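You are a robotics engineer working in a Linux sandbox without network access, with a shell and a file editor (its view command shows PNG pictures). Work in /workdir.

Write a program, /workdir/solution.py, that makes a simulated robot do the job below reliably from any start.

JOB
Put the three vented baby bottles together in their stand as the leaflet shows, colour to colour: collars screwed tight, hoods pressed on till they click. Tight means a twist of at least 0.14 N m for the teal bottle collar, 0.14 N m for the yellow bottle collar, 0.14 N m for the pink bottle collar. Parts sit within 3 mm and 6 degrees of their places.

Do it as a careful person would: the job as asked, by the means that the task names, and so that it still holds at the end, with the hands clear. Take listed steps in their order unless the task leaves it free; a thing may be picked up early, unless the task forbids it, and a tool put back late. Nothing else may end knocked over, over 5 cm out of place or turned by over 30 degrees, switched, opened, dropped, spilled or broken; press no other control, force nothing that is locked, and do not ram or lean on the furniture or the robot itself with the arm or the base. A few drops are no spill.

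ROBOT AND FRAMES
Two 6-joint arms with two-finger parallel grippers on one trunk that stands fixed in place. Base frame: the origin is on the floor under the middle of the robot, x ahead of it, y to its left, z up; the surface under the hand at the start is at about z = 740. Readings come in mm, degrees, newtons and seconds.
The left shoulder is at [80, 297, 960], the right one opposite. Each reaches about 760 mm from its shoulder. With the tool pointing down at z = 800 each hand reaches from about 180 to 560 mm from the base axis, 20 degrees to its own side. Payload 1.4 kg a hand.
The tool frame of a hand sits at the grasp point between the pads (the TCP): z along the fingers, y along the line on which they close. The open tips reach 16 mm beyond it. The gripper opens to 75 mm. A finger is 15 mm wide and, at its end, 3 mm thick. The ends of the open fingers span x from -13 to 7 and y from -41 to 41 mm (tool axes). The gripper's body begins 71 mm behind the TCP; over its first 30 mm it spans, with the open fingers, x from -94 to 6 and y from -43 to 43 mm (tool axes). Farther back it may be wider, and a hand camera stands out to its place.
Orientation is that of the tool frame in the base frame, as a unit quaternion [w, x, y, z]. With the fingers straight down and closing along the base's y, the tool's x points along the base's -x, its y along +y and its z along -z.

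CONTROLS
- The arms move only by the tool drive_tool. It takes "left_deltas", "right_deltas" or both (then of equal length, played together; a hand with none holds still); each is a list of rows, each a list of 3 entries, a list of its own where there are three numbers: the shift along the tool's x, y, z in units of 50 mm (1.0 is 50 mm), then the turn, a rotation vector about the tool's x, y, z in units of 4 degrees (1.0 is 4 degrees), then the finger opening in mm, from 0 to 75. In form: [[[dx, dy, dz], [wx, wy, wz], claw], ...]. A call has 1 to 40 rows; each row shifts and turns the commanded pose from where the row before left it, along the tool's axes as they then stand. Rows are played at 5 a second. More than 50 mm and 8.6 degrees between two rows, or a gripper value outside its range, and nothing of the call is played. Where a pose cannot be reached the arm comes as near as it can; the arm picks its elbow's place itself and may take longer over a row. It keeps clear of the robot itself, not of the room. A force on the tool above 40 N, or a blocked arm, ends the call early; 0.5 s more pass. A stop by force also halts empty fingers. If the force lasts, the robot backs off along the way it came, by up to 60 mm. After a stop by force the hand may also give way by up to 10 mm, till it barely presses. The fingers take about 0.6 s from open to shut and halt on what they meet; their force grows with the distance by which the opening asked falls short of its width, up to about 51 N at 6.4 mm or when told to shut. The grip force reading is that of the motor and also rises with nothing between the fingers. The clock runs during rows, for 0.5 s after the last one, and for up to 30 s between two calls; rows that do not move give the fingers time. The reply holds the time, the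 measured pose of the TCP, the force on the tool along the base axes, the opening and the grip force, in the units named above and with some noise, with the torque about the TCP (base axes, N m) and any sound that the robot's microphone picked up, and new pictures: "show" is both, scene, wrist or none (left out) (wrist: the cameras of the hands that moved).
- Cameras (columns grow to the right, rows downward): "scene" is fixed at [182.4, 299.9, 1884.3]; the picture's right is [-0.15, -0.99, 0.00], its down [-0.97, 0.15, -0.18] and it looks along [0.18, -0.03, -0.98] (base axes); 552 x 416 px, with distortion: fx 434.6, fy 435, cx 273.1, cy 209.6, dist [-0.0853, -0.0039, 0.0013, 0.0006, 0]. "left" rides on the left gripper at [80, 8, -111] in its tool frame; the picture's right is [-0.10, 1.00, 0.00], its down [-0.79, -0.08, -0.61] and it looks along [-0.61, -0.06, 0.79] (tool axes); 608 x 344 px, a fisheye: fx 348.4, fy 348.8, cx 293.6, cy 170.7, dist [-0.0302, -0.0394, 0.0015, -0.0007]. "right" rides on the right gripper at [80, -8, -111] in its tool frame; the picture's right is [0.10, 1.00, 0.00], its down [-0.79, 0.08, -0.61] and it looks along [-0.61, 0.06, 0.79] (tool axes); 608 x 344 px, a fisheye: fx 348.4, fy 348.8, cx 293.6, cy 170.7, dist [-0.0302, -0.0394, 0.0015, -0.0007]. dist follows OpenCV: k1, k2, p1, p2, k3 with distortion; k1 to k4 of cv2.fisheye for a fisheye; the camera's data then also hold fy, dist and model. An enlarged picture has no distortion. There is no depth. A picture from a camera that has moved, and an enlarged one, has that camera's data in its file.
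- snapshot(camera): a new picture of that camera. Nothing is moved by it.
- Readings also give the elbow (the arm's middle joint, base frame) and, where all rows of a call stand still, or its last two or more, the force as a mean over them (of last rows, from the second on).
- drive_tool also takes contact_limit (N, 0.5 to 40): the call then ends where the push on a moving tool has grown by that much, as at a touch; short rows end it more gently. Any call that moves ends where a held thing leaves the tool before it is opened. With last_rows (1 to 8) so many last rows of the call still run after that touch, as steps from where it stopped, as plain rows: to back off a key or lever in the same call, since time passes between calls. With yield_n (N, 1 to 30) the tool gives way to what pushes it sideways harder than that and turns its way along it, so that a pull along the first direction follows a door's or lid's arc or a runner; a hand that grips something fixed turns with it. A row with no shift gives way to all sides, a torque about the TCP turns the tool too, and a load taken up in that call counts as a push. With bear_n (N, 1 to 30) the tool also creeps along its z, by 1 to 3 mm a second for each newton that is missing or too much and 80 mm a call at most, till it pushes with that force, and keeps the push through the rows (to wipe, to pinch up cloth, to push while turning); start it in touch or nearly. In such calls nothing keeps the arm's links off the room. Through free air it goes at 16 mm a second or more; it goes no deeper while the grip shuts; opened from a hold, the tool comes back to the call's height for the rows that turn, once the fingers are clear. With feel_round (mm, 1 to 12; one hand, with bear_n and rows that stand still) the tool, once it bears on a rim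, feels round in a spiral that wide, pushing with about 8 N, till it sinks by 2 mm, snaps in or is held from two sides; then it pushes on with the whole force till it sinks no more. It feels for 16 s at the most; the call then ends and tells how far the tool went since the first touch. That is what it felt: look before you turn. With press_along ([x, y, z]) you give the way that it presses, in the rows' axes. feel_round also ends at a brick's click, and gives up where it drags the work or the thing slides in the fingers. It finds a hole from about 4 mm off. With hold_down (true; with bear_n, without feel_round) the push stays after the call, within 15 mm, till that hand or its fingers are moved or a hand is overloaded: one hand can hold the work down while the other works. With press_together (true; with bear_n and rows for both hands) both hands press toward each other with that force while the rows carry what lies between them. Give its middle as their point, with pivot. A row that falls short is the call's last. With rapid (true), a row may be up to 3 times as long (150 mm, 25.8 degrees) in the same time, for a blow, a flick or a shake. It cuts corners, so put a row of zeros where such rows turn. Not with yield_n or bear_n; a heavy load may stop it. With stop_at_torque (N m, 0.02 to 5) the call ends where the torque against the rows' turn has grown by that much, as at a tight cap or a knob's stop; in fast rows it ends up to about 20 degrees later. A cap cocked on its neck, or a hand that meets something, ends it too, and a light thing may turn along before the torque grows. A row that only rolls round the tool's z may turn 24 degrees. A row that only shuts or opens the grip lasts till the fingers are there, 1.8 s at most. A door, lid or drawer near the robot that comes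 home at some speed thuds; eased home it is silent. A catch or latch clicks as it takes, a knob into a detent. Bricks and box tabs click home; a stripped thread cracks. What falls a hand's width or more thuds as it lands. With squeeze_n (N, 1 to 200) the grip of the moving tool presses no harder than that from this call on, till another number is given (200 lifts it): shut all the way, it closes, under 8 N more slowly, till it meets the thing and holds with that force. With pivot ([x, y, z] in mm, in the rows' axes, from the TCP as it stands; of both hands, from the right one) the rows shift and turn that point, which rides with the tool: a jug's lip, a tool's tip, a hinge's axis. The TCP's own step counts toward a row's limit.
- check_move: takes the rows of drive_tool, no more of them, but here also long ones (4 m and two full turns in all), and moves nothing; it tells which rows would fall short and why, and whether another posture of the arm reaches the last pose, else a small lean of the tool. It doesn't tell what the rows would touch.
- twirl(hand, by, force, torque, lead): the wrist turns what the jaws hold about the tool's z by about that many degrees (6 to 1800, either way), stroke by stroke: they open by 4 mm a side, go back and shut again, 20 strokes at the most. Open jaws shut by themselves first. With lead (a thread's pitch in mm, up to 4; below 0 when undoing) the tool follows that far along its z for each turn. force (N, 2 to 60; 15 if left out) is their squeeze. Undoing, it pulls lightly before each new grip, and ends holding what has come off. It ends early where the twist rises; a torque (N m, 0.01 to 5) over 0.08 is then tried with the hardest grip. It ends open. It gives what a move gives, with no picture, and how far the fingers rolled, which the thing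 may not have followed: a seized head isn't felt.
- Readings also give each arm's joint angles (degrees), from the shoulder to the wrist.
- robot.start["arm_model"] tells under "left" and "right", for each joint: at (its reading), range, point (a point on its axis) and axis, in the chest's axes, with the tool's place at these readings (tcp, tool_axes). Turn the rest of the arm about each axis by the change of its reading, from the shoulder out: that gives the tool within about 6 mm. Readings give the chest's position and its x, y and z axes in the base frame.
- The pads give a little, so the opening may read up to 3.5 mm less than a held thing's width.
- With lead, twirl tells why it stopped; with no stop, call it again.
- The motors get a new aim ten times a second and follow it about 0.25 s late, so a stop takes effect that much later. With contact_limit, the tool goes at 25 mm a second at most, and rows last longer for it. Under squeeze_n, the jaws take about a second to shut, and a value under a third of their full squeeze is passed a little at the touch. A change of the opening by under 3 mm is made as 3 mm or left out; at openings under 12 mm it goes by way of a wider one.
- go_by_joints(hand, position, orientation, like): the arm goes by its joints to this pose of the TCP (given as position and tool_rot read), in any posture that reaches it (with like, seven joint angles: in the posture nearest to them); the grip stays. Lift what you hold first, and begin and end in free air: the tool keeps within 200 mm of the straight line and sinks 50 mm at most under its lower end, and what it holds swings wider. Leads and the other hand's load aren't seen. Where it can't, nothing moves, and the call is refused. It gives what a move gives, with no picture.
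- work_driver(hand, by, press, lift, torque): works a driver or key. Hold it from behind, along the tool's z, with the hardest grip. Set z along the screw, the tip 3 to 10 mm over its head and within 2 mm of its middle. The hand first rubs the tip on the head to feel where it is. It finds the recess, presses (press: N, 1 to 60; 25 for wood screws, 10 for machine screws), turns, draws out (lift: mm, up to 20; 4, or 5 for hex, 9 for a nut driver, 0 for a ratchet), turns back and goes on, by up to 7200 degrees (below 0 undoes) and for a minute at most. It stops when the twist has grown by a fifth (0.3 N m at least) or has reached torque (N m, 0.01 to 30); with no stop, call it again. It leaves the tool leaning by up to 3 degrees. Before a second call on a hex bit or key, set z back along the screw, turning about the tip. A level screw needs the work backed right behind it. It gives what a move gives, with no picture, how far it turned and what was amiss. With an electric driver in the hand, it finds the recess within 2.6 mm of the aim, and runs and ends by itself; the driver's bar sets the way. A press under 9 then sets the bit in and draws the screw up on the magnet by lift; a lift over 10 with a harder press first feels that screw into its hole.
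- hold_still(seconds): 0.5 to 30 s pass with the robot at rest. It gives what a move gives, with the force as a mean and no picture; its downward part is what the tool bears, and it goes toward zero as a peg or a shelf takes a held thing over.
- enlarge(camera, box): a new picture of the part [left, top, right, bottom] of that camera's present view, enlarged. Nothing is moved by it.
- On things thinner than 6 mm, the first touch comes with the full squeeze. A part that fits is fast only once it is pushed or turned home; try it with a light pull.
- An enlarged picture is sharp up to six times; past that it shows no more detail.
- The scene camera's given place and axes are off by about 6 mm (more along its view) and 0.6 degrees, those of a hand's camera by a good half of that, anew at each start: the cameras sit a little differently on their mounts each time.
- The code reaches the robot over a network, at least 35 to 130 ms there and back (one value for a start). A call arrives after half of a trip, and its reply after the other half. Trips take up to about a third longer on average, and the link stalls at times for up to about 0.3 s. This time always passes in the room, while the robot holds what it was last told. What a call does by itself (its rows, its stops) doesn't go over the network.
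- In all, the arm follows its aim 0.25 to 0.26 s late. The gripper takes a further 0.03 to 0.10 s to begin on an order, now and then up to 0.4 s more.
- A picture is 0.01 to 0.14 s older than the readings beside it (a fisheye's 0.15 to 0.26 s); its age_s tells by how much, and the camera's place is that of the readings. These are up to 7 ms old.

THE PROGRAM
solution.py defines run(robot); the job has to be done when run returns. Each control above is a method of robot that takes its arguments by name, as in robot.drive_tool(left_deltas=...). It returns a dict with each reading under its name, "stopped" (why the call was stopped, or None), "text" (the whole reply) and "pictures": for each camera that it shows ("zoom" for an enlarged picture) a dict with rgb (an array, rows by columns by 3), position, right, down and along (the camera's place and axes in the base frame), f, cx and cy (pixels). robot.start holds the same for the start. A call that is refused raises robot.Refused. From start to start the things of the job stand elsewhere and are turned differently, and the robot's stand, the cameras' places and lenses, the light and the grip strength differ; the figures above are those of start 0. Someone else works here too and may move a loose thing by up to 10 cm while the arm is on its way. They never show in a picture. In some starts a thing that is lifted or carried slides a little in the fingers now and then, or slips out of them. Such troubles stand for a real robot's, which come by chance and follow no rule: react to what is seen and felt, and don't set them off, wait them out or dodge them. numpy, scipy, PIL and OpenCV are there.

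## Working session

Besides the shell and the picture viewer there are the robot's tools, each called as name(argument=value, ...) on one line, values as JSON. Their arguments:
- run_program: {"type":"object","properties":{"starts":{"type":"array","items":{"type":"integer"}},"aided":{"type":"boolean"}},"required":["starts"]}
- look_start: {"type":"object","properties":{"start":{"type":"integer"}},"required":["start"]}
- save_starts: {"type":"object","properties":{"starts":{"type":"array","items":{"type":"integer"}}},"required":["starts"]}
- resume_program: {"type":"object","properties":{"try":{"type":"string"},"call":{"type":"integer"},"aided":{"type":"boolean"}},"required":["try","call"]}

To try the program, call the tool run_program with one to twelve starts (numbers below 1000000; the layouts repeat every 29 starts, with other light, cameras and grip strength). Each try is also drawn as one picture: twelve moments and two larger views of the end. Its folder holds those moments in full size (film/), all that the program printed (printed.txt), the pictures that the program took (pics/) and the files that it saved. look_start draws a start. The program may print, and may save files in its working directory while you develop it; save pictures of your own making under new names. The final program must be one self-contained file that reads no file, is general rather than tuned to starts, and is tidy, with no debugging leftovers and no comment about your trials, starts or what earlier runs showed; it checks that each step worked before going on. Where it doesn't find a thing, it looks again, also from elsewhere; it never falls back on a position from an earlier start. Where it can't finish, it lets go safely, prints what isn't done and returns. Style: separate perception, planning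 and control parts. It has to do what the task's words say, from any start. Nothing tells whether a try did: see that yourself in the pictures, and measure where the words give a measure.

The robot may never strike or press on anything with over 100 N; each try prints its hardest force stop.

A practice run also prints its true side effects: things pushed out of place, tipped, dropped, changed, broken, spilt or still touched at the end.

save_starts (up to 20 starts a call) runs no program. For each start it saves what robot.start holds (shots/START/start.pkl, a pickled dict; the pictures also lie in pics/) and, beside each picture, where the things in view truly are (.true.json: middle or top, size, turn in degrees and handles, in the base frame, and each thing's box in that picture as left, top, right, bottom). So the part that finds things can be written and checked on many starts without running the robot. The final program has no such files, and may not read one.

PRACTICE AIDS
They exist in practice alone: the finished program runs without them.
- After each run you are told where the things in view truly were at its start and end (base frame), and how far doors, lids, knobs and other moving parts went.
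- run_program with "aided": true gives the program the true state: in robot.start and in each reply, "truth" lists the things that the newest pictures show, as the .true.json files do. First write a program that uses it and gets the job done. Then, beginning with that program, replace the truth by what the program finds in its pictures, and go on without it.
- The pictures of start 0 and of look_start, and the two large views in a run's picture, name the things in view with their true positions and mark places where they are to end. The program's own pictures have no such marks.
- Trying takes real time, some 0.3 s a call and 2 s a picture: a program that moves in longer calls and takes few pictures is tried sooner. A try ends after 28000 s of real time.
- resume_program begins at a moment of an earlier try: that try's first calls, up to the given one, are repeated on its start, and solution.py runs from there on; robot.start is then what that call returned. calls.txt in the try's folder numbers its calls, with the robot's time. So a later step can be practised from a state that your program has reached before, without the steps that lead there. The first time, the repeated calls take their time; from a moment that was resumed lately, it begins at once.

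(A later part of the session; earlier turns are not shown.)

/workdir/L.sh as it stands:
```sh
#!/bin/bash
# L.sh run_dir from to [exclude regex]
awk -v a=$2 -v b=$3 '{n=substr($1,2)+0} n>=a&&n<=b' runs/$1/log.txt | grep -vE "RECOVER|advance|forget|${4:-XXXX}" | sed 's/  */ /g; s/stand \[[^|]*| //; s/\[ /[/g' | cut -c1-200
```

```bash
cd /workdir && cat src/c_finding.py; cat exp/trace.py
```

```text
# ======================================================================================
# Perception, part 2: finding things by their colour and confirming them by their edges.
# ======================================================================================

COLOURS = ("teal", "yellow", "pink")
HUES = {"teal": (180, 16, 0.2), "pink": (13, 22, 0.18), "yellow": (-72, 18, 0.24)}
MATERIALS = {"bottle": "white", "capped": "white", "vent": "blue", "teat": "yellow"}
OTHER_TILTS = {"well": (), "bottle": (90, 180), "capped": (90,), "vent": (78, 180), "teat": (108,),
               "collar": (90, 180), "hood": (92, 180)}
SHOULDER = 92.0
WALL = -470.0
RACK_HEIGHT = 82.0
HANGING = RACK_HEIGHT - 66.5


def ramp(values, low, high):
    return np.clip((values - low) / (high - low), 0, 1).astype(np.float32)


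class Palette:
    """How well each pixel of a view matches each material, with the blue table as the white balance."""

    def __init__(self, view):
        logs = np.log(cv2.GaussianBlur(view.rgb.astype(np.float32), (0, 0), 0.7) + 8)
        chroma, light = logs[..., 0] - logs[..., 1] + 1j * (logs[..., 2] - logs[..., 1]), logs.max(2)
        table = (np.abs(chroma - (-0.2 + 0.13j)) < 0.16) & (light > 3.7)
        if table.mean() > 0.02:
            chroma = chroma - np.median(chroma.real[table]) - 1j * np.median(chroma.imag[table]) + (-0.2 + 0.13j)
        light = light - (np.median(light[table]) if table.mean() > 0.02 else 4.6)
        self.chroma = chroma - (0.02 - 0.07j)
        depth, lit = np.abs(self.chroma), ramp(light, -1.5, -1.1)
        self.maps = {name: self.near_hue(hue, width) * ramp(depth, 0.7 * least, 1.3 * least) * lit
                     for name, (hue, width, least) in HUES.items()}
        bluish = self.near_hue(140, 14) * lit
        self.maps["blue"] = bluish * ramp(depth + 0.15 * np.clip(light, -0.4, 0.7), 0.39, 0.47)
        self.maps["table"] = bluish * ramp(depth, 0.1, 0.18) * (1 - self.maps["blue"])
        greenish = ramp((self.chroma * np.exp(130j * DEG)).real, 0.045, 0.085)
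        self.maps["green"] = greenish * ramp(-depth, -0.3, -0.22) * ramp(light, -0.4, -0.1)
        self.maps["white"] = (1 - greenish) * ramp(-depth, -0.22, -0.14) * ramp(light, -0.1, 0.25)
        self.maps["paper"] = ramp(self.chroma.real, -0.1, -0.04) * ramp(light, -0.1, 0.25)

    def near_hue(self, hue, width):
        return ramp(-np.abs(np.angle(self.chroma * np.exp(-1j * hue * DEG))), -(width + 8) * DEG, -width * DEG)


def material(body):
    return MATERIALS.get(body.kind, body.colour)


def resting(part, xy, tilt=0.0, yaw=0.0):
    """A part at rest on the table with its middle over xy and its axis tilted toward the yaw."""
    axis, lowest = UP * np.cos(tilt) + heading(yaw) * np.sin(tilt), part.shape.corners @ [-np.sin(tilt), np.cos(tilt)]
    return part.moved(np.r_[xy - axis[:2] * part.shape.height / 2, TABLE - lowest.min()], axis)


def stands(body):
    return abs(body.axis[2]) > 0.999 and not hangs(body)


def sway_of(body):
    """By how much a part may have swung or rolled."""
    return 0 if stands(body) else 4.5 * DEG


def hangs(body):
    return body.kind == "vent" and body.axis[2] > 0.9 and body.foot[2] > TABLE + 8


def colour_share(view, body, others, image):
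    """How much of a body, just inside its outline, is marked in an image; None if too little of it shows."""
    edges = Edges.of(view, body, others)
    pixels = edges.pixels - edges.across * max(1.5, 2 / view.pixel_size(body.middle()))
    pixels = pixels[edges.outline & ((edges.points - body.foot) @ body.axis < SHOULDER)]
    return float(sample(image, pixels).mean()) if len(pixels) >= 12 else None


def has_its_colour(view, body, others):
    return (colour_share(view, body, others, view.palette().maps[material(body)]) or 0) > 0.5


def miscoloured(view, body, others):
    """Whether a coloured part plainly has one of the other colours."""
    return body.kind not in MATERIALS and any((colour_share(view, body, others, view.palette().maps[colour]) or 0) > 0.6
                                              for colour in besides(COLOURS, body.colour))


def blot_out(view, body, image):
    rings = heading(np.arange(0, 360, 20) * DEG) @ body.axes().T
    circles = [view.project(body.at(h) + (r + 1) * rings) for r, h in body.shape.corners]
    if (body.middle() - view.eye) @ view.axes[:, 2] > 40:
        for pair in zip(circles, circles[1:]):
            cv2.fillConvexPoly(image, cv2.convexHull(np.vstack(pair).round().astype(np.int32)), 0)


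def band_colour(view, bottle, others):
    """The colour of the band round a bottle's shoulder, where the view shows it plainly."""
    out = heading(np.arange(0, 360, 8) * DEG) @ bottle.axes().T
    band, wall = bottle.at(76.8) + 26.3 * out, bottle.at(68) + 26.3 * out
    plain = view.clear(view.project(band)) & (np.linalg.norm(view.project(band) - view.project(wall), axis=1) > 3)
    plain &= (unit(view.eye - band) * out).sum(1) > 0.25
    for screen in others:
        plain[plain] = ~screen.screens(band[plain], view.eye)
    if plain.sum() >= 5:
        chroma = view.palette().chroma
        tints = np.array([sample(np.dstack([chroma.real, chroma.imag]).astype(np.float32), view.project(points[plain]))
                          for points in (band, wall)])
        tint = np.median(tints[0] - tints[1], axis=0) @ [1, 1j]
        for colour in COLOURS:
            if abs(tint) > 0.12 and abs(np.angle(tint * np.exp(-1j * HUES[colour][0] * DEG))) < 28 * DEG:
                return colour
    return None


class Slab:
    """A flat rectangle, given by its middle and its two half sides."""

    def __init__(self, middle, first, second):
        self.frame = np.array([middle, first, second], float)

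    def placed(self, xy, yaw):
        middle, first, second = self.frame @ rot_z(yaw).T
        return Slab(middle + [*xy, TABLE], first, second)

    def points(self, spacing):
        a, b = (np.linspace(-1, 1, int(2 * np.linalg.norm(side) / spacing) + 2) for side in self.frame[1:])
        return np.array([(1, *pair) for pair in itertools.product(a, b)]) @ self.frame

    def coordinates(self, points):
        middle, first, second = self.frame
        return (points - middle) @ np.linalg.inv([first, second, unit(np.cross(first, second))])

    def screens(self, points, eye):
        near, far = self.coordinates(points), self.coordinates(eye)
        crossing = near + (far - near) * near[:, 2:] / (near[:, 2:] - far[2] + 1e-9)
        return (near[:, 2] * far[2] < 0) & (np.abs(crossing[:, :2]) < 1).all(1)


RACK = [Slab((0, 0, RACK_HEIGHT), (25, 0, 0), (0, 89, 0)), Slab((0, 0, 3), (39, 0, 0), (0, 90, 0)),
        Slab((0, 88, 42), (25, 0, 0), (0, 0, 40)), Slab((0, -88, 42), (25, 0, 0), (0, 0, 40))]
LEAFLET = [Slab((72, 0, 130), (72, 0, 130), (0, 210, 0)), Slab((75, 0, 2), (75, 0, 0), (0, 210, 0))]


class Plan:
    """Views redrawn as seen from above, in layers at different heights over the table."""

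    CELL = 3.0
    LOW, HIGH, BORDER = np.array([135.0, -600.0]), np.array([850.0, 800.0]), 30

    def __init__(self, views):
        self.views, self.layers = views, {}
        self.maps = [{name: image.copy() for name, image in view.palette().maps.items()} for view in views]
        steps = (np.arange(low, high, self.CELL) for low, high in zip(self.LOW, self.HIGH))
        self.cells = np.stack(np.meshgrid(*steps, indexing="ij"), -1)
        self.inner = ((self.cells > self.LOW + self.BORDER) & (self.cells < self.HIGH - self.BORDER)).all(-1)

    def layer(self, height, name=None):
        """In how many views each cell shows this material, or without a name shows at all."""
        if height not in self.layers:
            points = np.dstack([self.cells, np.full(self.cells.shape[:2], TABLE + height)])
            pixels = [view.project(points) for view in self.views]
            self.layers[height] = [(p, view.clear(p) & ((points - view.eye) @ view.axes[:, 2] > 20))
                                   for view, p in zip(self.views, pixels)]
        if (height, name) not in self.layers:
            self.layers[height, name] = sum(shown * (np.float32(1) if name is None else sample(maps[name], p))
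                                            for maps, (p, shown) in zip(self.maps, self.layers[height]))
        return self.layers[height, name]

    def grid(self, radius):
        steps = np.arange(-int(radius / self.CELL), int(radius / self.CELL) + 1) * self.CELL
        return np.stack(np.meshgrid(steps, steps, indexing="ij"), -1)

    def overlap(self, height, name, stencil):
        return cv2.filter2D(self.layer(height, name), -1, stencil.astype(np.float32), borderType=cv2.BORDER_CONSTANT)

    def likeness(self, body):
        """How much each cell looks as if this body, given with its middle over the origin, stood there."""
        grid = self.grid(np.hypot(body.shape.radius, np.hypot(*body.axis[:2]) * body.shape.height / 2) + 10)
        merit, shown, cells = 0, 0, 1e-9
        for height in range(8, 108, 10):
            inside = body.shape.contains((np.dstack([grid, np.full(grid.shape[:2], TABLE + height)]) - body.foot)
                                         @ body.axes()).astype(np.uint8)
            if inside.any():
                halo = cv2.dilate(inside, np.ones((7, 7))) - cv2.dilate(inside, np.ones((3, 3)))
                merit += self.overlap(height, material(body), inside - 0.6 * halo * (inside.sum() / halo.sum()))
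                shown += self.overlap(height, None, inside)
                cells += inside.sum()
        return merit / np.maximum(shown, 0.7 * cells)

    def fixture(self, expected, ruled_out=(), near=None):
        """The best place and yaw for patches (height, material, x, y, half depth, half width), and its merit."""
        half_width = max(patch[5] for patch in expected)
        grid, room, best = self.grid(half_width + 45), self.cells[..., 1] > WALL + half_width, (0, None, None)
        if near is not None:
            room &= np.linalg.norm(self.cells - near, axis=-1) < 50

        def share(yaw, height, name, x, y, *half):
            stencil = (np.abs(grid @ rot_z(yaw)[:2, :2] - (x, y)) < half).all(-1)
            return self.overlap(height, name, stencil) / (self.overlap(height, None, stencil) + 0.2 * stencil.sum())

        for yaw in np.arange(-40, 40.1, 2.5) * DEG:
            merit = np.prod([room] + [share(yaw, *patch) for patch in expected]
                            + [1 - 0.4 * share(yaw, *patch) for patch in ruled_out], axis=0)
            best = max(best, (merit.max(), self.cells.reshape(-1, 2)[merit.argmax()], yaw), key=lambda found: found[0])
        return best


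def find_fixtures(views):
    """The slabs of the drying rack and of the leaflet on its easel."""
    plan = Plan(views)
    rack = plan.fixture([(RACK_HEIGHT, "green", 0, 0, 25, 89), (3, "green", 0, 0, 39, 90)])
    face = [(0, "paper", 14, 0, 14, 205), (0, "table", -10, 0, 10, 205), (120, "paper", 66, 0, 20, 205)]
    ends = [patch for s in (-1, 1) for patch in ((0, "table", 16, s * 198, 14, 12), (40, "table", 30, s * 198, 14, 12),
                                                 (0, "paper", 8, s * 230, 8, 15))]
    leaflet = plan.fixture(face, ends, near=plan.fixture(face)[1])
    return [[slab.placed(*found[1:]) for slab in slabs] if found[0] > 0.05 else []
            for slabs, found in ((RACK, rack), (LEAFLET, leaflet))]


def confirm(view, guess, others):
    """Fits a guessed part to the view; returns how well its whole outline is borne out, and the part."""
    edges = Edges.of(view, guess, others)
    if edges.outline.sum() < 14:
        return 0, guess
    steps = np.arange(-6, 6.1, min(1.5, 1.5 * view.pixel_size(guess.foot)))
    shifts = np.array(list(itertools.product(steps, steps, [0])))
    moves = view.project(guess.middle() + shifts) - view.project(guess.middle())
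    guess = guess.moved(guess.foot + shifts[edges.evidence(view, edges.pixels + moves[:, None]).argmax()])
    fit = Fit(view, guess, others, (4, 4, 0.5), sway_of(guess))
    return fit.quality * min(1, 0.25 + fit.shown), fit.body


def seek(view, guess, others, turns, shifts, spread, pivot, squash=np.eye(3)):
    """The best fit of a part that may be off its guess by one of the turns (about its pivot) and one of the shifts."""
    def fitted(body):
        return Fit(view, body, others, spread, 4 * DEG, pivot=pivot, squash=squash)

    best, guesses = fitted(guess), []
    if best.quality < 0.75:
        for vector in turns:
            axis = turn(vector) @ guess.axis
            turned = guess.moved(guess.at(pivot) - pivot * axis, axis)
            edges = Edges.of(view, turned, others, 8, squash=squash)
            if len(edges) >= 10:
                merits = edges.evidence(view, view.project(edges.points + shifts[:, None]))
                guesses.append((merits.max(), turned.moved(turned.foot + shifts[merits.argmax()])))
    for _, body in sorted(guesses, key=lambda pair: -pair[0])[:4]:
        best = max(best, fitted(body), key=lambda fit: fit.quality + 0.1 * (fit is best))
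    return best


def clash(a, b):
    """Whether two parts would take up the same room."""
    spans = [np.array([body.at(h) for h in np.linspace(0.2, 0.8, 4) * body.shape.height]) for body in (a, b)]
    nearest = np.linalg.norm((spans[0][:, None] - spans[1])[..., :2], axis=2).min()
    return nearest < 0.7 * max(a.shape.radius, b.shape.radius) + 6


def overlap_in(view, a, b):
    """Whether two parts would cover much the same pixels of a view."""
    heads = [view.project(body.at(75) if body.kind == "vent" else body.middle()) for body in (a, b)]
    return np.linalg.norm(heads[0] - heads[1]) * view.pixel_size(a.foot) < max(a.shape.radius, b.shape.radius)


def has_support(body, slabs):
    """Whether a part is on the table, or else has the rack's top under its head."""
    return not hangs(body) or any(np.linalg.norm(slab.points(4) - body.at(67), axis=1).min() < 19 for slab in slabs[:1])


def likely_places(plan, part, toppled):
    """Places where a part could be at rest, upright or else toppled, the likeliest by colour first."""
    if toppled:
        models = [resting(part, (0, 0), tilt * DEG, yaw * DEG) for tilt in OTHER_TILTS[part.kind]
                  for yaw in (range(0, 360, 15) if tilt < 180 else [0])]
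    else:
        models = [resting(part, (0, 0))]
        if part.kind == "vent":
            models.append(models[0].moved(models[0].foot + HANGING * UP))
    guesses = []
    for model in models:
        merit = cv2.GaussianBlur(plan.likeness(model), (0, 0), 0.7)
        peaks = (merit == cv2.dilate(merit, np.ones((9, 9)))) & (merit > 0.25) & plan.inner
        guesses += [(m, model.moved(model.foot + [*xy, 0])) for m, xy in zip(merit[peaks], plan.cells[peaks])]
    return [guess for _, guess in sorted(guesses, key=lambda pair: -pair[0])]


def find_parts(plan, wanted, known, slabs, toppled_too=False):
    """Parts like the wanted ones that a view shows besides the known ones, with their merits."""
    view, maps, found, parts = plan.views[0], plan.maps[0], [], {}
    for body in known:
        blot_out(view, body, maps[material(body)])
    for part, toppled in itertools.product(wanted, {False, toppled_too}):
        guesses = (guess for guess in likely_places(plan, part, toppled)
                   if has_support(guess, slabs) and not any(clash(guess, body) for body in known))
        count = 36 if toppled else 6 if part.colour else 16
        fits = [confirm(view, guess, known + slabs) for guess in itertools.islice(guesses, count)]
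        needs_band = toppled and material(part) == "white"
        found += [(merit, body) for merit, body in fits if not needs_band or band_colour(view, body, known + slabs)]
    for merit, body in sorted(found, key=lambda pair: -pair[0] - 0.1 * hangs(pair[1])):
        if merit > 0.62 and not any(clash(body, other) for other in (*parts, *known)):
            if (colour_share(view, body, [*parts, *known, *slabs], maps[material(body)]) or 0) > 0.55:
                parts[body] = merit
                blot_out(view, body, maps[material(body)])
    return parts


# ---- development tracing (not part of the final program)
import pickle, time, re, traceback, os
np.set_printoptions(precision=1,suppress=True,linewidth=200)
_LOG=open('log.txt','w'); _S=dict(n=0,clock=0,truth=None,depth=0,pic=0)
def log(*a): print('#%d %.0fs'%(_S['n'],_S['clock']),' '*_S['depth'],*a,file=_LOG,flush=True)
class Logged:
    def __init__(s,robot): s.r=robot; s.start=robot.start; s.Refused=robot.Refused
    def __getattr__(s,name):
        f=getattr(s.r,name)
        def g(**kw):
            r=f(**kw); _S['n']+=1; _S['clock']=r.get('clock',_S['clock'])
            if name=='snapshot': _S['picture']=r['pictures'][kw['camera']]
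            if r.get('truth') and name!='drive_tool': _S['truth']=r['truth']
            extra=[l for l in r['text'].split('\n') if l and not re.match(r'(stops so far|clock|left_|right_|chest|taken|left joints|right joints|[\d.]+ times)',l)]
            if extra or r['stopped']: log('[%s]'%name,extra)
            return r
        return g
def tnear(p,r=40):
    return ' | '.join('%s %s t%d z%s'%(t['name'].split()[-1],np.array(t['centre']).astype(int),t['tilt'],t['foot_top_z'][0]) for t in _S['truth'] or [] if flat_distance(t['centre'],p)<r)
def overlay(view,bodies,name,scale=1.0):
    im=cv2.resize(view.rgb[...,::-1],None,fx=scale,fy=scale,interpolation=cv2.INTER_CUBIC).copy()
    for b in bodies:
        try: px=Edges.of(view,b,[o for o in bodies if o is not b]).pixels
        except Exception: continue
        for u in px: cv2.circle(im,tuple(np.round(((u+.5)*scale-.5)*16).astype(int)),9,(0,0,255),-1,cv2.LINE_AA,4)
    cv2.imwrite(name,im)
def desc(x):
    if isinstance(x,Body): return '%s@%s'%(x,x.foot)+('' if abs(x.axis[2])>.9999 else ' ax%s'%(x.axis/DEG))
    if isinstance(x,Arm): return x.side
    if isinstance(x,Move): return 'Move(%.0f %s %s lean%.0f %s)'%(x.cost,x.side,desc(x.part),np.arctan2(-x.held.axis[0],-x.held.axis[2])/DEG,desc(x.spot) if x.spot else '')
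    return '' if isinstance(x,(View,np.ndarray)) else str(x)
def wrap(cls,name,before=None,after=None,nest=False):
    f=getattr(cls,name)
    def g(self,*a,**k):
        if before: before(self,*a,**k)
        _S['depth']+=nest
        try: r=f(self,*a,**k)
        finally: _S['depth']-=nest
        if after: after(self,r,*a,**k)
        return r
    setattr(cls,name,g)
for _n in ('pick','put_down','insert','run_down','tighten','recover'): wrap(Hands,_n,lambda s,*a,_n=_n:log(_n.upper(),*map(desc,a)),nest=True)
wrap(Job,'search',lambda s:log('SEARCH',s.eyes.missing()),lambda s,r:log('searched; missing',s.eyes.missing()),True)
wrap(Job,'survey',after=lambda s,r:log('SURVEY',[(b,int(s.eyes.merits[b])) for b in s.eyes.atlas.bodies if s.eyes.merits[b]<3],'missing',s.eyes.missing(),'slabs',[x.frame[0] for x in s.eyes.slabs[::4]],'shift',[m.errors[ArmModel.SHIFT] for m in s.eyes.atlas.models.values()]))
_fits=[]
wrap(Arm,'read',after=lambda s,r,reply:setattr(s,'force',np.array(reply[s.side+'_wrist_force'])))
wrap(Fit,'__init__',after=lambda s,r,*a,**k:_fits.append(s) or _fits.__delitem__(slice(0,-8)))
def _look(s,view,arm=None,**k):
    _S['pic']=_S['n']; _S['view']=view; overlay(view,s.atlas.landmarks(view)[:12]+s.stacked()+s.held(),'v%04d.jpg'%_S['n'])
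wrap(Eyes,'look',after=_look)
def _loc(s,r,view,guess,*a,**k):
    f=_fits[-1]; _S['locs']=_S.get('locs',[])[-3:]+[(r,max(x.quality for x in _fits[-2:]))]
    if not r and f.count>24 or f.quality<.65 and f.count>24 or np.linalg.norm(f.body.foot-guess.foot)>2.5: log('locate',guess,'q%.2f n%d'%(f.quality,f.count),'d',f.body.foot-guess.foot,*(['ax',f.body.axis[:2]/DEG] if abs(f.body.axis[2])<.99999 else []),'' if r else 'FAILED')
    if not r and f.count>24: overlay(view,[f.body],'f%04d.jpg'%_S['n'],1.5)
wrap(Eyes,'locate',after=_loc)
def _rel(s,r,view,part,h):
    f=max(_fits,key=lambda f:f.quality+.1*(f is _fits[0])); ray=unit(part.at(h)-view.eye); side=unit(np.cross(UP,ray)); B=np.array([ray,side,np.cross(ray,side)])
    _S['rel']=(part.at(h),f.body.at(h),r.at(h),f.quality,ray); arm=min(s.arms.values(),key=lambda a:np.linalg.norm(a.where(PINCH)-part.at(h)))
    log('reloc',part.kind,'q%.2f n%d'%(f.quality,f.count),'ray/side/up',B@(f.body.at(h)-part.at(h)),'elbow %.0f'%(arm.q[2]/DEG),'' if r is not part else 'UNUSED')
    if r is part: overlay(view,[f.body],'f%04d.jpg'%_S['n'],1.5)
wrap(Eyes,'relocate',lambda *a:_fits.clear(),_rel)
def _ref0(s,view,arm): _S['held']=arm.held; _fits.clear()
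def _ref(s,r,view,arm):
    _S['hq']=max(f.quality for f in _fits)
    if not r: overlay(view,s.held(),'f%04d.jpg'%_S['n'],1.5)
    if len(_fits)>1 or not r or np.linalg.norm(arm.held.middle()-_S['held'].middle())>1.5: log('held q',np.array([f.quality*100 for f in _fits]).astype(int),'d',arm.held.middle()-_S['held'].middle(),'ang %.1f'%(angle_between(arm.held.axis,_S['held'].axis)/DEG),'' if r else 'FAILED')
wrap(Eyes,'refit_held',_ref0,_ref)
import sys
wrap(Eyes,'forget',lambda s,b:b in s.merits and _S['clock']>45 and sys._getframe(2).f_code.co_name!='pick' and log('FORGOT',desc(b),'in',sys._getframe(2).f_code.co_name,'merit %.1f'%s.merits[b]))
wrap(Eyes,'doubt',lambda s,b:sys._getframe(2).f_code.co_name=='inspect' and log('DOUBT',*map(desc,b)))
wrap(Eyes,'note',lambda s,b,*a:_S['clock']>45 and log('note',desc(b),a[:1]))
wrap(Arm,'settle',lambda s,*a:_S.update(n0=_S['n']),lambda s,r,spot,goal,*a:r and log('settle x%d'%(_S['n']-_S['n0']),'step mm',np.prod(s.fine_step(spot,goal),0)[Arm.FINE]))
def _tr0(s,goal,moved): _S['aim']=s.aim
def _tr(s,r,goal,moved):
    d=_S.setdefault('drift',{}).setdefault(s.side,[np.eye(3),np.zeros(3)]); R=s.aim[1]@_S['aim'][1].T
    d[0],d[1]=R@d[0],R@(d[1]+[400,0,850]-_S['aim'][0])+s.aim[0]-[400,0,850]
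    print(_S['n'],s.side,*np.round((s.q-goal)/DEG,2),*moved.astype(int),*np.round(d[1],2),*np.round(turn_of(d[0])/DEG,2),*np.round(s.q/DEG),file=_TRIM,flush=True)
_TRIM=open('trim.txt','w'); wrap(Arm,'trim',_tr0,_tr)
wrap(Hands,'close_on',lambda s,arm,part:_S.update(p0=arm.where(PINCH)),lambda s,r,arm,part:log('gap',arm.gap,'crept',arm.where(PINCH)-_S['p0']))
wrap(Eyes,'collar_height',after=lambda s,r,*a:log('collar height %.1f'%r))
wrap(Hands,'lower',after=lambda s,r,arm,well,*a:log('lowered',r[0],'F',arm.force))
wrap(Hands,'press_home',after=lambda s,r,arm:log('pressed',r))
wrap(Arm,'orbit',after=lambda s,r,centre,axis,angle,*a,**k:log('orbit %.0f'%(angle/DEG),'off',s.where(PINCH)-centre,'M %.2f'%(s.moment@axis),'F',s.force))
KIND=dict(bottle='bottle',tube='vent',teat='teat',collar='collar',hood='hood',stand='stand')
def tfind(kind,p):
    c=[t for t in _S['truth'] or [] if KIND.get(t['name'].split()[-1])==kind and np.linalg.norm(t['centre']-p)<35]
    return min(c,key=lambda t:np.linalg.norm(t['centre']-p)) if c else None
def _sight(s,r,arm,well):
    h=arm.held.carried(*arm.pose()); view=_S['view']; out=unit((h.middle()-view.eye)*[1,1,0]); B=np.array([out,np.cross(UP,out),UP])
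    e=68 if h.kind=='vent' else 0; msg=['sight',h.kind,'lean %.0f'%(np.arccos(-arm.held.axis[2])/DEG),'est',B@(h.at(e)-r.at(e)),'tilt',(B@h.axis/DEG)[:2]]
    a,b=tfind(h.kind,h.middle()),tfind('bottle',well.at(62)) if well.stack and h.kind!='bottle' else None
    if a and b:
        true=np.array(a['centre'])-b['centre']+[0,0,54+8-HANDLING[h.kind].seat-h.shape.height/2]
        msg+=['ERR',B@(h.middle()-r.middle()-true),'truetilt',a['tilt']]
        pickle.dump(dict(pic=_S['picture'],eye=view.eye,axes=view.axes,pose=arm.pose(),gap=arm.gap,kind=h.kind,before=(_S['held'].foot,_S['held'].axis),after=(arm.held.foot,arm.held.axis),well=well.foot,stack=[(x.kind,x.foot) for x in well.stack],seat=r.foot,a=a,b=b,rel=_S.get('rel'),taken=(arm.taken.foot,arm.taken.axis)),open('s%04d.pkl'%_S['n'],'wb'))
    log(*msg,'q%.0f'%(100*_S['hq']))
wrap(Hands,'sight_seat',after=_sight)
_cs=Hands.check_seated
def _check(s,arm,well):
    try: _cs(s,arm,well)
    finally: log('truth:',tnear(well.foot))
def _fos(s,r,view,seat):
    f=max(_fits,key=lambda f:f.quality); m=HANDLING[seat.kind].mouth
    log('onseat',seat,'q%.2f n%d'%(f.quality,f.count),'d',f.body.at(m)-seat.at(m),'ax',f.body.axis[:2]/DEG,'' if r else 'FAILED')
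    if not r: overlay(view,[f.body],'f%04d.jpg'%_S['n'],1.5)
wrap(Eyes,'find_on_seat',lambda *a:_fits.clear(),_fos)
Hands.check_seated=_check
_print=print
def _p(*a): log('>>>',*a); _print(*a)
class Pick(pickle.Pickler):
    def reducer_override(s,o):
        if isinstance(o,Shape): return (str,('SHAPE',))
        if type(o).__module__==Job.__module__ and not isinstance(o,type):
            return (dict,(),None,None,iter([('__cls',type(o).__name__),('__vars',[(k,[*v.items()] if k=='merits' else v) for k,v in vars(o).items() if k!='robot'])]))
        return NotImplemented
def revive(o,robot,memo):
    if id(o) in memo: return memo[id(o)]
    if isinstance(o,dict) and '__cls' in o:
        c=globals()[o['__cls']]; x=memo[id(o)]=c.__new__(c)
        for k,v in o['__vars']: v=revive(v,robot,memo); setattr(x,k,dict(v) if k=='merits' else v)
        if c is Body: x.shape=SHAPES[x.kind]
        elif c in (Rig,Eyes): x.robot=robot
        return x
    if isinstance(o,dict): x=memo[id(o)]={}; x.update({k:revive(v,robot,memo) for k,v in o.items()}); return x
    if isinstance(o,list): x=memo[id(o)]=[]; x.extend(revive(v,robot,memo) for v in o); return x
    if type(o) is tuple: return tuple(revive(v,robot,memo) for v in o)
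    return o
def _ck(s,step):
    Pick(open('ck%04d.pkl'%_S['n'],'wb')).dump(s); log('== advance',step,'cpu %.0f'%time.process_time())
    if step==STOP_AT or _S['n']>1150: raise KeyboardInterrupt
wrap(Job,'advance',_ck)
RESUME=STOP_AT=None
if os.path.exists('/workdir/exp/options.py'): exec(open('/workdir/exp/options.py').read())
def run(robot):
    global print
    robot=Logged(robot); job=Job(robot)
    if RESUME:
        raw=pickle.load(open(RESUME,'rb')); job=revive(raw,robot,{}); Job.survey=lambda s:None; _S['n']=int(RESUME[-8:-4])
        robot.start=pickle.load(open(os.path.dirname(RESUME)+'/start.pkl','rb'))
    pickle.dump(dict(pictures=dict(scene=robot.start['pictures']['scene'])),open('start.pkl','wb'))
    print=lambda *a,**k: _print(*a,**k) if k else _p(*a)
    for phase in (job.carry_out,job.stand_back):
        try: phase()
        except (Setback,robot.Refused) as trouble: print('Stopping:',trouble)
        except KeyboardInterrupt: break
        except Exception: print(traceback.format_exc()[-900:]); break
    job.report()
```

```bash
cd /workdir && ./L.sh 045_start181 470 660
```

```text
#471 975s held q [67 67 71 65 58] d [-0.1 0.1 0. ] ang 0.1 
#471 975s sight capped lean 16 est [-1.2 0.3 0.6] tilt [0.1 0. ] q72
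#471 975s lowered True F [3.2 -0.2 1. ]
#474 981s onseat yellow capped q0.81 n175 d [0. 0.3 1.8] ax [0.1 0.2] 
#474 981s truth: bottle [460 205 802] t0 z748.0 | tube [460 206 827] t0 z784.0 | teat [460 206 878] t0 z858.0 | collar [460 205 855] t0 z844.0
#474 981s PICK Move(6 left pink collar@[592.5 -121.9 740.2] lean52 )
#481 994s reloc collar q0.75 n145 ray/side/up [-0.1 -0.2 0.7] elbow 45 
#483 996s gap 48.4 crept [-0. -0.1 0. ]
#484 999s INSERT left pink well@[444. 294.8 739.9]
#488 1009s held q [42 76 80 49 80] d [2. 1. 2.] ang 1.5 
#488 1009s sight collar lean 53 est [2.6 0.1 61.2] tilt [1.4 0.3] ERR [-3.3 0.7 0.3] truetilt 1 q81
#490 1012s locate pink bottle q0.59 n61 d [-0.6 -0.1 0.3] 
#490 1012s sight collar lean 53 est [1.7 -0.3 17.4] tilt [-0.3 0.3] ERR [-2.4 -0.5 0.5] truetilt 1 q77
#491 1014s settle x1 step mm [0. 11.2 -0.1]
#492 1014s locate pink bottle q0.58 n60 d [-1. 0.5 0.5] 
#492 1014s sight collar lean 53 est [2.9 -0.4 18.1] tilt [-0.5 0.4] ERR [-2.2 -0.7 0.2] truetilt 1 q77
#494 1017s held q [44 81 77 80 66] d [-0.1 0.2 -0.1] ang 4.4 
#494 1017s locate pink bottle q0.62 n71 d [2.3 0.3 0.5] 
#494 1017s sight collar lean 58 est [2.4 0.2 9.4] tilt [4.2 0.5] ERR [-2.9 -0.2 -0.6] truetilt 5 q81
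#494 1017s lowered False F [-4.3 0.5 4.1]
#496 1020s locate pink bottle q0.56 n66 d [0.6 -0.2 0.6] 
#496 1020s sight collar lean 57 est [0.1 0.3 16.1] tilt [-0.6 0.1] ERR [-4. 0.1 0.1] truetilt 1 q80
#499 1027s settle x3 step mm [-0.5 10.2 0.7]
#500 1027s locate pink bottle q0.59 n63 d [0.4 0. 0.1] 
#500 1027s sight collar lean 60 est [2.1 1.1 17.8] tilt [1.1 0.5] ERR [-3.7 0.8 -1.2] truetilt 0 q87
#501 1030s settle x1 step mm [-0.5 10.3 0.2]
#503 1032s locate pink bottle q0.56 n68 d [3.6 -0.3 1.3] 
#503 1032s sight collar lean 61 est [2.2 1.1 9.4] tilt [2.6 0.2] ERR [-4.3 0.6 -0.5] truetilt 3 q83
#503 1032s lowered False F [-3.6 0.7 3.6]
#505 1034s locate pink bottle q0.46 n61 d [0.3 0.2 0.4] FAILED
#505 1034s sight collar lean 61 est [2.1 -0.2 18.1] tilt [0.1 0.2] ERR [-3.9 0.4 0.1] truetilt 0 q84
#508 1042s settle x3 step mm [0.4 8.6 -0.6]
#509 1042s locate pink bottle q0.55 n64 d [0.3 0.2 -0. ] 
#509 1042s sight collar lean 61 est [0.3 -0.4 15.9] tilt [0.7 0.3] ERR [-3.7 0.4 -0. ] truetilt 1 q84
#510 1045s settle x1 step mm [0.4 8.8 0.2]
#512 1047s held q [71 72 75 56 76] d [0. -0.6 -0.1] ang 0.9 
#512 1047s locate pink bottle q0.49 n67 d [5.4 0.1 2. ] FAILED
#512 1047s sight collar lean 62 est [6.2 -0.3 11.3] tilt [0.8 0.2] ERR [-0.7 0.3 0.3] truetilt 1 q77
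#512 1047s lowered False F [-3.3 0.6 3.7]
#514 1049s held q [62 62 70 64 60] d [0. -0.4 -0. ] ang 0.3 
#514 1049s locate pink bottle q0.46 n59 d [-0.1 0.2 0.6] FAILED
#514 1049s sight collar lean 62 est [3.7 -1. 17.9] tilt [0.1 -0.1] ERR [-3.4 0.5 -0.1] truetilt 0 q70
#522 1069s settle x8 step mm [-1.2 9.8 1. ]
#523 1069s held q [66 72 71 72 65] d [0. -0.1 0. ] ang 0.0 
#523 1069s locate pink bottle q0.57 n60 d [1.5 0.1 0.4] 
#523 1069s sight collar lean 62 est [3.2 1. 17.6] tilt [0.1 -0. ] ERR [-4.7 -0.5 -0.4] truetilt 0 q73
#524 1072s settle x1 step mm [-0.1 11.2 -0.6]
#526 1074s held q [55 66 47 72 43] d [0.2 0. 0.4] ang 3.9 
#526 1074s locate pink bottle q0.30 n100 d [-5.9 -0.2 0.1] FAILED
#526 1074s sight collar lean 66 est [8.8 1.4 10.9] tilt [3.7 0.4] ERR [-0.6 0.8 -0.1] truetilt 3 q72
#526 1074s lowered False F [-3.4 -0.4 3.8]
#528 1078s onseat teat q0.81 n54 d [4.3 1.2 2.5] ax [0.6 1.2] 
#530 1083s onseat teat q0.93 n74 d [4.7 1.4 1.9] ax [7.4 0.7] 
#532 1086s onseat teat q0.94 n72 d [4.4 2.3 3.9] ax [4.8 3.3] 
#532 1086s note teat@[448. 296.7 861.2] ax[4.8 3.3 57. ] (3,)
#532 1086s truth: tube [451 285 827] t0 z784.0 | teat [458 286 880] t8 z857.0 | bottle [450 284 802] t0 z748.0
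#532 1086s >>> Trying again: the teat doesn't sit right.
#533 1088s PUT_DOWN left pink collar@[377.1 7.1 764.6] ax[-40.5 -40.5 0. ]
#535 1094s held q [78] d [-1.8 -0.2 2.5] ang 0.5 
#540 1104s note pink collar@[377.5 6.8 764.6] ax[-40.5 -40.5 0. ] (3,)
#540 1104s PICK Move(0 left teat@[448. 296.7 861.2] ax[4.8 3.3 57. ] lean15 )
#548 1124s settle x2 step mm [-0.2 1.2 1.5]
#549 1124s reloc teat q0.90 n137 ray/side/up [2.4 0.7 -0.8] elbow 84 
#551 1127s gap 25.7 crept [0.3 0. 0.2]
#552 1130s INSERT left pink well@[442.9 296.2 739.9]
#556 1136s locate pink bottle q0.64 n108 d [-1.4 0.2 1.5] 
#556 1136s sight teat lean 18 est [0.1 -0.5 26. ] tilt [3.4 0.7] ERR [-0.7 -0.5 -0. ] truetilt 2 q90
#558 1139s sight teat lean 18 est [3.4 -0.1 11.2] tilt [-0.3 0.4] ERR [-0.7 -0.4 0.2] truetilt 1 q91
#559 1141s settle x1 step mm [0.2 8.6 0.1]
#560 1141s sight teat lean 18 est [2.3 -0.1 11.2] tilt [0. 0.6] ERR [-0.6 -0.2 0.2] truetilt 1 q92
#562 1144s sight teat lean 18 est [-0.3 -0.2 0.1] tilt [1.3 0.6] ERR [0.1 -0. 0.1] truetilt 1 q85
#562 1144s lowered True F [-2.4 -0.8 0.4]
#565 1149s onseat teat q0.85 n89 d [0.4 -0.2 0.6] ax [0.1 0.3] 
#565 1149s truth: tube [450 285 827] t0 z784.0 | teat [450 284 878] t0 z858.0 | bottle [450 284 802] t0 z748.0
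#565 1149s PICK Move(5 left pink collar@[378.2 6.4 764.6] ax[-40.5 -40.5 0. ] lean55 )
#572 1163s reloc collar q0.67 n130 ray/side/up [-0.7 -0.9 -0.1] elbow 75 
#574 1166s gap 48.7 crept [0.4 0.4 0. ]
#575 1168s INSERT left pink well@[442.8 296.3 739.9]
#579 1179s sight collar lean 54 est [-0.2 -0.9 61.9] tilt [-1.1 1. ] ERR [-2.4 -0.7 0.9] truetilt 1 q92
#581 1182s locate pink bottle q0.63 n64 d [-0.7 0.2 0.4] 
#581 1182s sight collar lean 54 est [0.1 0.3 15.6] tilt [-0.1 -0.2] ERR [-1.9 -0.7 -0.3] truetilt 0 q88
#582 1184s settle x1 step mm [-0.3 10.7 0.4]
#583 1184s locate pink bottle q0.65 n60 d [-0.2 0.4 0.5] 
#583 1184s sight collar lean 54 est [2.7 -0.1 18.3] tilt [-1.1 -0.1] ERR [-2.5 0. 0.4] truetilt 1 q88
#585 1187s locate pink bottle q0.63 n71 d [0.8 0.8 0.8] 
#585 1187s sight collar lean 59 est [0.7 -0.2 5.7] tilt [4.7 0.7] ERR [-2.5 -0. -0.3] truetilt 6 q83
#585 1187s lowered False F [-2.8 0. 2.8]
#587 1189s locate pink bottle q0.54 n63 d [-0.4 -0.6 0.4] FAILED
#587 1189s sight collar lean 60 est [0.6 1. 17.9] tilt [1.1 0.5] ERR [-2.2 0.1 -0. ] truetilt 1 q90
#589 1194s settle x2 step mm [0.3 12.7 0.2]
#590 1194s locate pink bottle q0.61 n61 d [0.3 -0. -0.1] 
#590 1194s sight collar lean 59 est [2.9 -1.2 20.5] tilt [-0.3 0.3] ERR [-2.1 -0.1 -0.4] truetilt 0 q82
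#591 1197s settle x1 step mm [0.5 13.1 0.3]
#593 1199s held q [74 78 71 66 26] d [0.1 -0.1 -0.2] ang 3.2 
#593 1199s sight collar lean 62 est [0.2 0. 5.6] tilt [4.4 0.7] ERR [-3. 0.3 -0.4] truetilt 5 q79
#593 1199s lowered False F [-3.5 -0.1 1.5]
#595 1202s locate pink bottle q0.48 n63 d [1.4 -0.4 0.4] 
#595 1202s sight collar lean 63 est [-0.8 -0.4 16.2] tilt [0.3 0.1] ERR [-2.7 0.7 0.2] truetilt 0 q76
#596 1204s settle x1 step mm [-0.4 11.3 -0.3]
#597 1204s locate pink bottle q0.51 n58 d [1.1 0.3 0.3] 
#597 1204s sight collar lean 63 est [1.4 -1. 18.5] tilt [-0.2 0.3] ERR [-2.6 0.2 -0.4] truetilt 0 q79
#599 1207s held q [67 67 70 66 61] d [0.4 1.2 -0. ] ang 2.3 
#599 1207s locate pink bottle q0.59 n69 d [1.6 -0.5 0.3] 
#599 1207s sight collar lean 65 est [-0.6 0.6 5.6] tilt [2.9 1.5] ERR [-3.1 2. -1.3] truetilt 2 q71
#599 1207s lowered False F [-2.7 0.9 4.2]
#601 1209s held q [65 65 71 63 40] d [-0.4 0.1 -0.1] ang 1.5 
#601 1209s locate pink bottle q0.51 n60 d [2.4 -0.5 0.1] 
#601 1209s sight collar lean 64 est [-2.1 1.2 17.1] tilt [-0.9 -1.4] ERR [-3.3 1. 0.2] truetilt 2 q71
#602 1212s settle x1 step mm [-0.3 21.6 0.2]
#603 1212s held q [66 66 69 63 51] d [0.1 -1.2 -0. ] ang 0.3 
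#603 1212s locate pink bottle q0.45 n43 d [1.8 0.5 -0.1] FAILED
#603 1212s sight collar lean 64 est [8.6 -2.1 28.7] tilt [-3.9 -0.9] ERR [-2.1 0. -0.2] truetilt 4 q69
#604 1215s settle x1 step mm [0.5 17. 0.6]
#606 1217s held q [60 60 63 47 55] d [-0.3 0.6 -0. ] ang 0.2 
#606 1217s locate pink bottle q0.43 n68 d [2.8 -0.5 0.9] FAILED
#606 1217s sight collar lean 64 est [5.5 0.2 9.9] tilt [-1.4 -1.2] ERR [-0.8 0.2 -0.1] truetilt 2 q63
#606 1217s lowered False F [-2.8 0.4 4.1]
#608 1221s onseat teat q0.41 n56 d [-0.1 -1.7 -1.5] ax [-8.4 -6.7] FAILED
#610 1226s onseat teat q0.52 n74 d [-0.5 -0.2 -0.7] ax [0.2 -0.4] FAILED
#612 1230s onseat teat q0.40 n73 d [0.2 0.5 -1.1] ax [0.2 0.1] FAILED
#613 1233s [drive_tool] ['heard: thud']
#614 1233s onseat teat q0.42 n71 d [-5. -1.9 -4.6] ax [-9.7 -13.6] FAILED
#615 1233s onseat vent q0.65 n66 d [0.5 -0.1 0.3] ax [-0.2 -0.1] 
#615 1233s truth: tube [452 284 827] t0 z784.0 | bottle [451 284 802] t0 z748.0
#615 1233s truth: tube [452 284 827] t0 z784.0 | bottle [451 284 802] t0 z748.0
#615 1233s >>> Trying again: the teat doesn't sit right.
#616 1235s SEARCH [teat]
#618 1238s locate pink bottle q0.62 n101 d [-0.8 -0.5 1.2] 
#618 1238s onseat teat q0.43 n82 d [0.4 -0.5 -1.2] ax [0.5 -0.1] FAILED
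#620 1244s onseat teat q0.35 n86 d [0.1 0.2 -1. ] ax [1.2 0.1] FAILED
#622 1250s onseat teat q0.78 n18 d [-0.2 0. -1.6] ax [-0. -0.7] FAILED
#629 1255s note teat@[312.2 227. 758.5] ax[-54.6 -5. -16.6] (1.0,)
#629 1255s onseat teat q0.77 n34 d [-0.2 -0.9 -0.5] ax [1.3 -0.6] 
#629 1255s note teat@[443.4 295.8 857.5] ax[1.3 -0.6 57.3] (0.9,)
#631 1259s searched; missing []
#631 1259s PUT_DOWN left pink collar@[377.1 7.1 764.6] ax[-40.5 -40.5 0. ]
#633 1268s held q [81] d [-0.4 -0.9 1.2] ang 1.4 
#638 1277s note pink collar@[379. 5.4 764.6] ax[-40.5 -40.5 0. ] (3,)
#638 1277s FORGOT teat@[312.3 227. 757.4] ax[-54.6 -5. -16.6] in fetch merit 3.0
#638 1277s >>> Trying again: there is no way to take the teat where it seems to be.
#641 1285s SEARCH [teat]
#643 1289s onseat teat q0.00 n0 d [0. 0. 0.] ax [0. 0.] FAILED
#645 1295s onseat teat q0.00 n0 d [0. 0. 0.] ax [0. 0.] FAILED
#647 1301s FORGOT teat@[443.4 295.8 857.5] ax[1.3 -0.6 57.3] in review merit 0.9
#647 1301s note teat@[310.5 229.8 759.2] ax[-52.8 -12.3 -18.4] (0.7303493022918701,)
#647 1301s onseat teat q0.36 n44 d [-0. -0.2 -1.2] ax [-2. 1.2] FAILED
#654 1309s searched; missing []
#654 1309s FORGOT teat@[310.7 230.5 758.8] ax[-52.8 -12.3 -18.4] in fetch merit 1.7
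#654 1309s >>> Trying again: there is no way to take the teat where it seems to be.
#656 1315s SEARCH [teat]
#658 1321s onseat teat q0.00 n0 d [0. 0. 0.] ax [0. 0.] FAILED
#660 1327s note teat@[310.6 227.7 760.8] ax[-52.3 -4. -23.2] (np.float64(0.72194854170084),)
#660 1327s onseat teat q0.42 n46 d [-0.1 -0.6 -1.7] ax [-1. -1.1] FAILED
```

```bash
cd /workdir && cat tmp/x1.py tmp/rev.py tmp/stats.py; python3 tmp/stats.py 045
```

```text
import re,glob,numpy as np,collections
R=collections.defaultdict(list)
for f in sorted(glob.glob('runs/04[0-4]_start*/log.txt')+glob.glob('runs/039_start*/log.txt')):
    cur=[]
    for l in list(open(f))+['INSERT']:
        if 'INSERT' in l or 'lowered' in l:
            if cur and len(cur)>=2:
                k,lean,e=cur[-2]; R[k].append((lean,*e,f.split('/')[1],n0))
            cur=[] if 'INSERT' in l else None
        m=re.search(r'#(\d+).*sight (\w+) lean (\d+).*ERR \[(.*?)\]',l)
        if m and cur is not None: cur.append((m[2],int(m[3]),[float(x) for x in m[4].split()])); n0=m[1]
for k,v in R.items():
    A=np.array([x[:4] for x in v],float)
    for lo,hi in ((0,12),(12,25),(25,36),(36,46),(46,70)):
        a=A[(A[:,0]>=lo)&(A[:,0]<hi)]
        if len(a): print(k,lo,hi,len(a),'mean',a[:,1:].mean(0).round(1),'std',a[:,1:].std(0).round(1),'out:',np.sort(a[:,1]).tolist() if lo>=36 else (a[:,1].min(),a[:,1].max()))
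exec(open('/workdir/tmp/off.py').read())
exec(compile(open('/workdir/src/h_job.py').read(),'h_job','exec'))
np.set_printoptions(precision=1,suppress=True,linewidth=200)
_t=open('/workdir/exp/trace.py').read(); exec(_t[_t.index('def revive'):_t.index('def _ck')])
def load(p): return revive(pickle.load(open('/workdir/runs/'+p+'.pkl','rb')),None,{})
def topmap(job,name,extra=()):
    im=np.full((900,1500,3),255,np.uint8)
    px=lambda p:(int(800-p[1]),int(950-p[0]))
    for s in job.eyes.slabs:
        for p in s.points(6): cv2.circle(im,px(p),1,(0,int(min(255,(p[2]-740))),0),-1)
    for b in job.eyes.atlas.bodies:
        for p in b.points(5): cv2.circle(im,px(p),1,(200,0,0),-1)
    for pts in extra:
        for p in pts: cv2.circle(im,px(p),1,(0,0,255),-1)
    cv2.imwrite(name,im)
import sys,glob,re,collections,numpy as np
np.set_printoptions(precision=1,suppress=True,linewidth=200)
R=collections.defaultdict(list); S=[]
for pat in sys.argv[1:]:
  for f in sorted(glob.glob('/workdir/runs/%s*/log.txt'%pat)):
    L=open(f).read().split('\n'); k=0
    for i,l in enumerate(L):
        if 'INSERT' in l: k=0
        if 'settle' in l: S.append(int(re.search(r'x(\d+)',l)[1]))
        if 'lowered' in l:
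            m=re.search(r'sight (\w+) lean (\d+) est \[(.*?)\]',L[i-1])
            if m and k==0 and not('033_start1' in f and i>330): R[m[1]].append([*map(float,m[3].split()),'True' in l,int(m[2])])
            k+=1
for k,v in R.items():
    v=np.array(v); print(k,len(v),'ok %.2f'%v[:,3].mean(),'mean',v[:,:3].mean(0),'std',v[:,:3].std(0),'fails',v[v[:,3]==0][:,[0,1,2,4]].tolist())
print('settle calls',sorted(collections.Counter(S).items()))
bottle 25 ok 1.00 mean [0.2 0.2 0.4] std [0.5 0.4 0.3] fails []
vent 27 ok 0.85 mean [-0.3 -0.2  0.7] std [0.8 0.4 1.6] fails [[1.2, 0.4, 4.7, 19.0], [1.4, 0.5, 4.7, 20.0], [1.5, 0.0, 5.9, 28.0], [-2.0, 0.0, 1.4, 24.0]]
teat 25 ok 0.92 mean [0.  0.2 2.3] std [0.7 0.7 1.4] fails [[-0.2, 1.9, 3.0, 45.0], [3.0, -0.9, 3.6, 46.0]]
collar 26 ok 0.73 mean [0.4 0.1 2.1] std [1.  0.4 4.1] fails [[2.4, 0.2, 9.4, 58.0], [0.7, -0.2, 5.7, 59.0], [1.5, 0.3, 5.1, 55.0], [1.6, 0.1, 9.6, 46.0], [1.0, -0.0, 9.9, 42.0], [0.9, -0.2, 10.5, 53.0], [4.2, 1.5, 9.5, 59.0]]
capped 24 ok 0.96 mean [-0.9 -0.1  0.1] std [1.1 0.4 0.4] fails [[-4.0, -0.3, -0.1, 49.0]]
hood 18 ok 1.00 mean [ 0.   0.1 -0.4] std [0.7 0.3 1.4] fails []
settle calls [(1, 176), (2, 95), (3, 56), (4, 31), (5, 8), (6, 9), (7, 4), (8, 17)]
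```

```bash
cd /workdir && grep -n ">>>" runs/045_start269/log.txt | cut -c1-220 | head -60
```

```text
13:#45 119s  >>> Trying again: the way leads out of reach.
26:#59 146s  >>> Trying again: the teal bottle is not to be seen in the fingers.
39:#74 183s  >>> Trying again: the teal bottle is not where it was.
83:#140 312s  >>> Trying again: stopped in row 7 (left hand): the arm was blocked (forearm on something outside); the commanded pose is now the measured one.
91:#152 337s  >>> Trying again: stopped in row 9 (left hand): the arm was blocked (forearm on something outside); the commanded pose is now the measured one.
101:#164 363s  >>> Trying again: stopped in row 9 (left hand): the arm was blocked (forearm on something outside); the commanded pose is now the measured one.
115:#176 389s  >>> Trying again: stopped in row 9 (left hand): the arm was blocked (forearm on something outside); the commanded pose is now the measured one.
129:#187 413s  >>> Trying again: stopped in row 9 (left hand): the arm was blocked (forearm on something outside); the commanded pose is now the measured one.
144:#199 440s  >>> Trying again: stopped in row 9 (left hand): the arm was blocked (forearm on something outside); the commanded pose is now the measured one.
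158:#210 465s  >>> Trying again: stopped in row 9 (left hand): the arm was blocked (forearm on something outside); the commanded pose is now the measured one.
176:#219 492s  >>> Trying again: the teal bottle is not where it was.
237:#263 646s  >>> Trying again: the teal bottle is not where it was.
242:#265 653s  >>> Trying again: no bottle is to be seen.
286:#303 746s  >>> Trying again: stopped in row 10 (left hand): the arm was blocked (forearm on something outside); the commanded pose is now the measured one.
511:#486 1140s  >>> Trying again: the vent doesn't sit right.
604:#546 1261s  >>> Trying again: the vent doesn't sit right.
693:#604 1378s  >>> Trying again: the yellow bottle doesn't sit right.
723:#620 1420s  >>> Trying again: the yellow bottle is not where it was.
780:#686 1566s  >>> Trying again: the yellow well is not where it was.
1406:#1180 2638s  >>> Not done: teal hood, yellow hood, pink hood.
```

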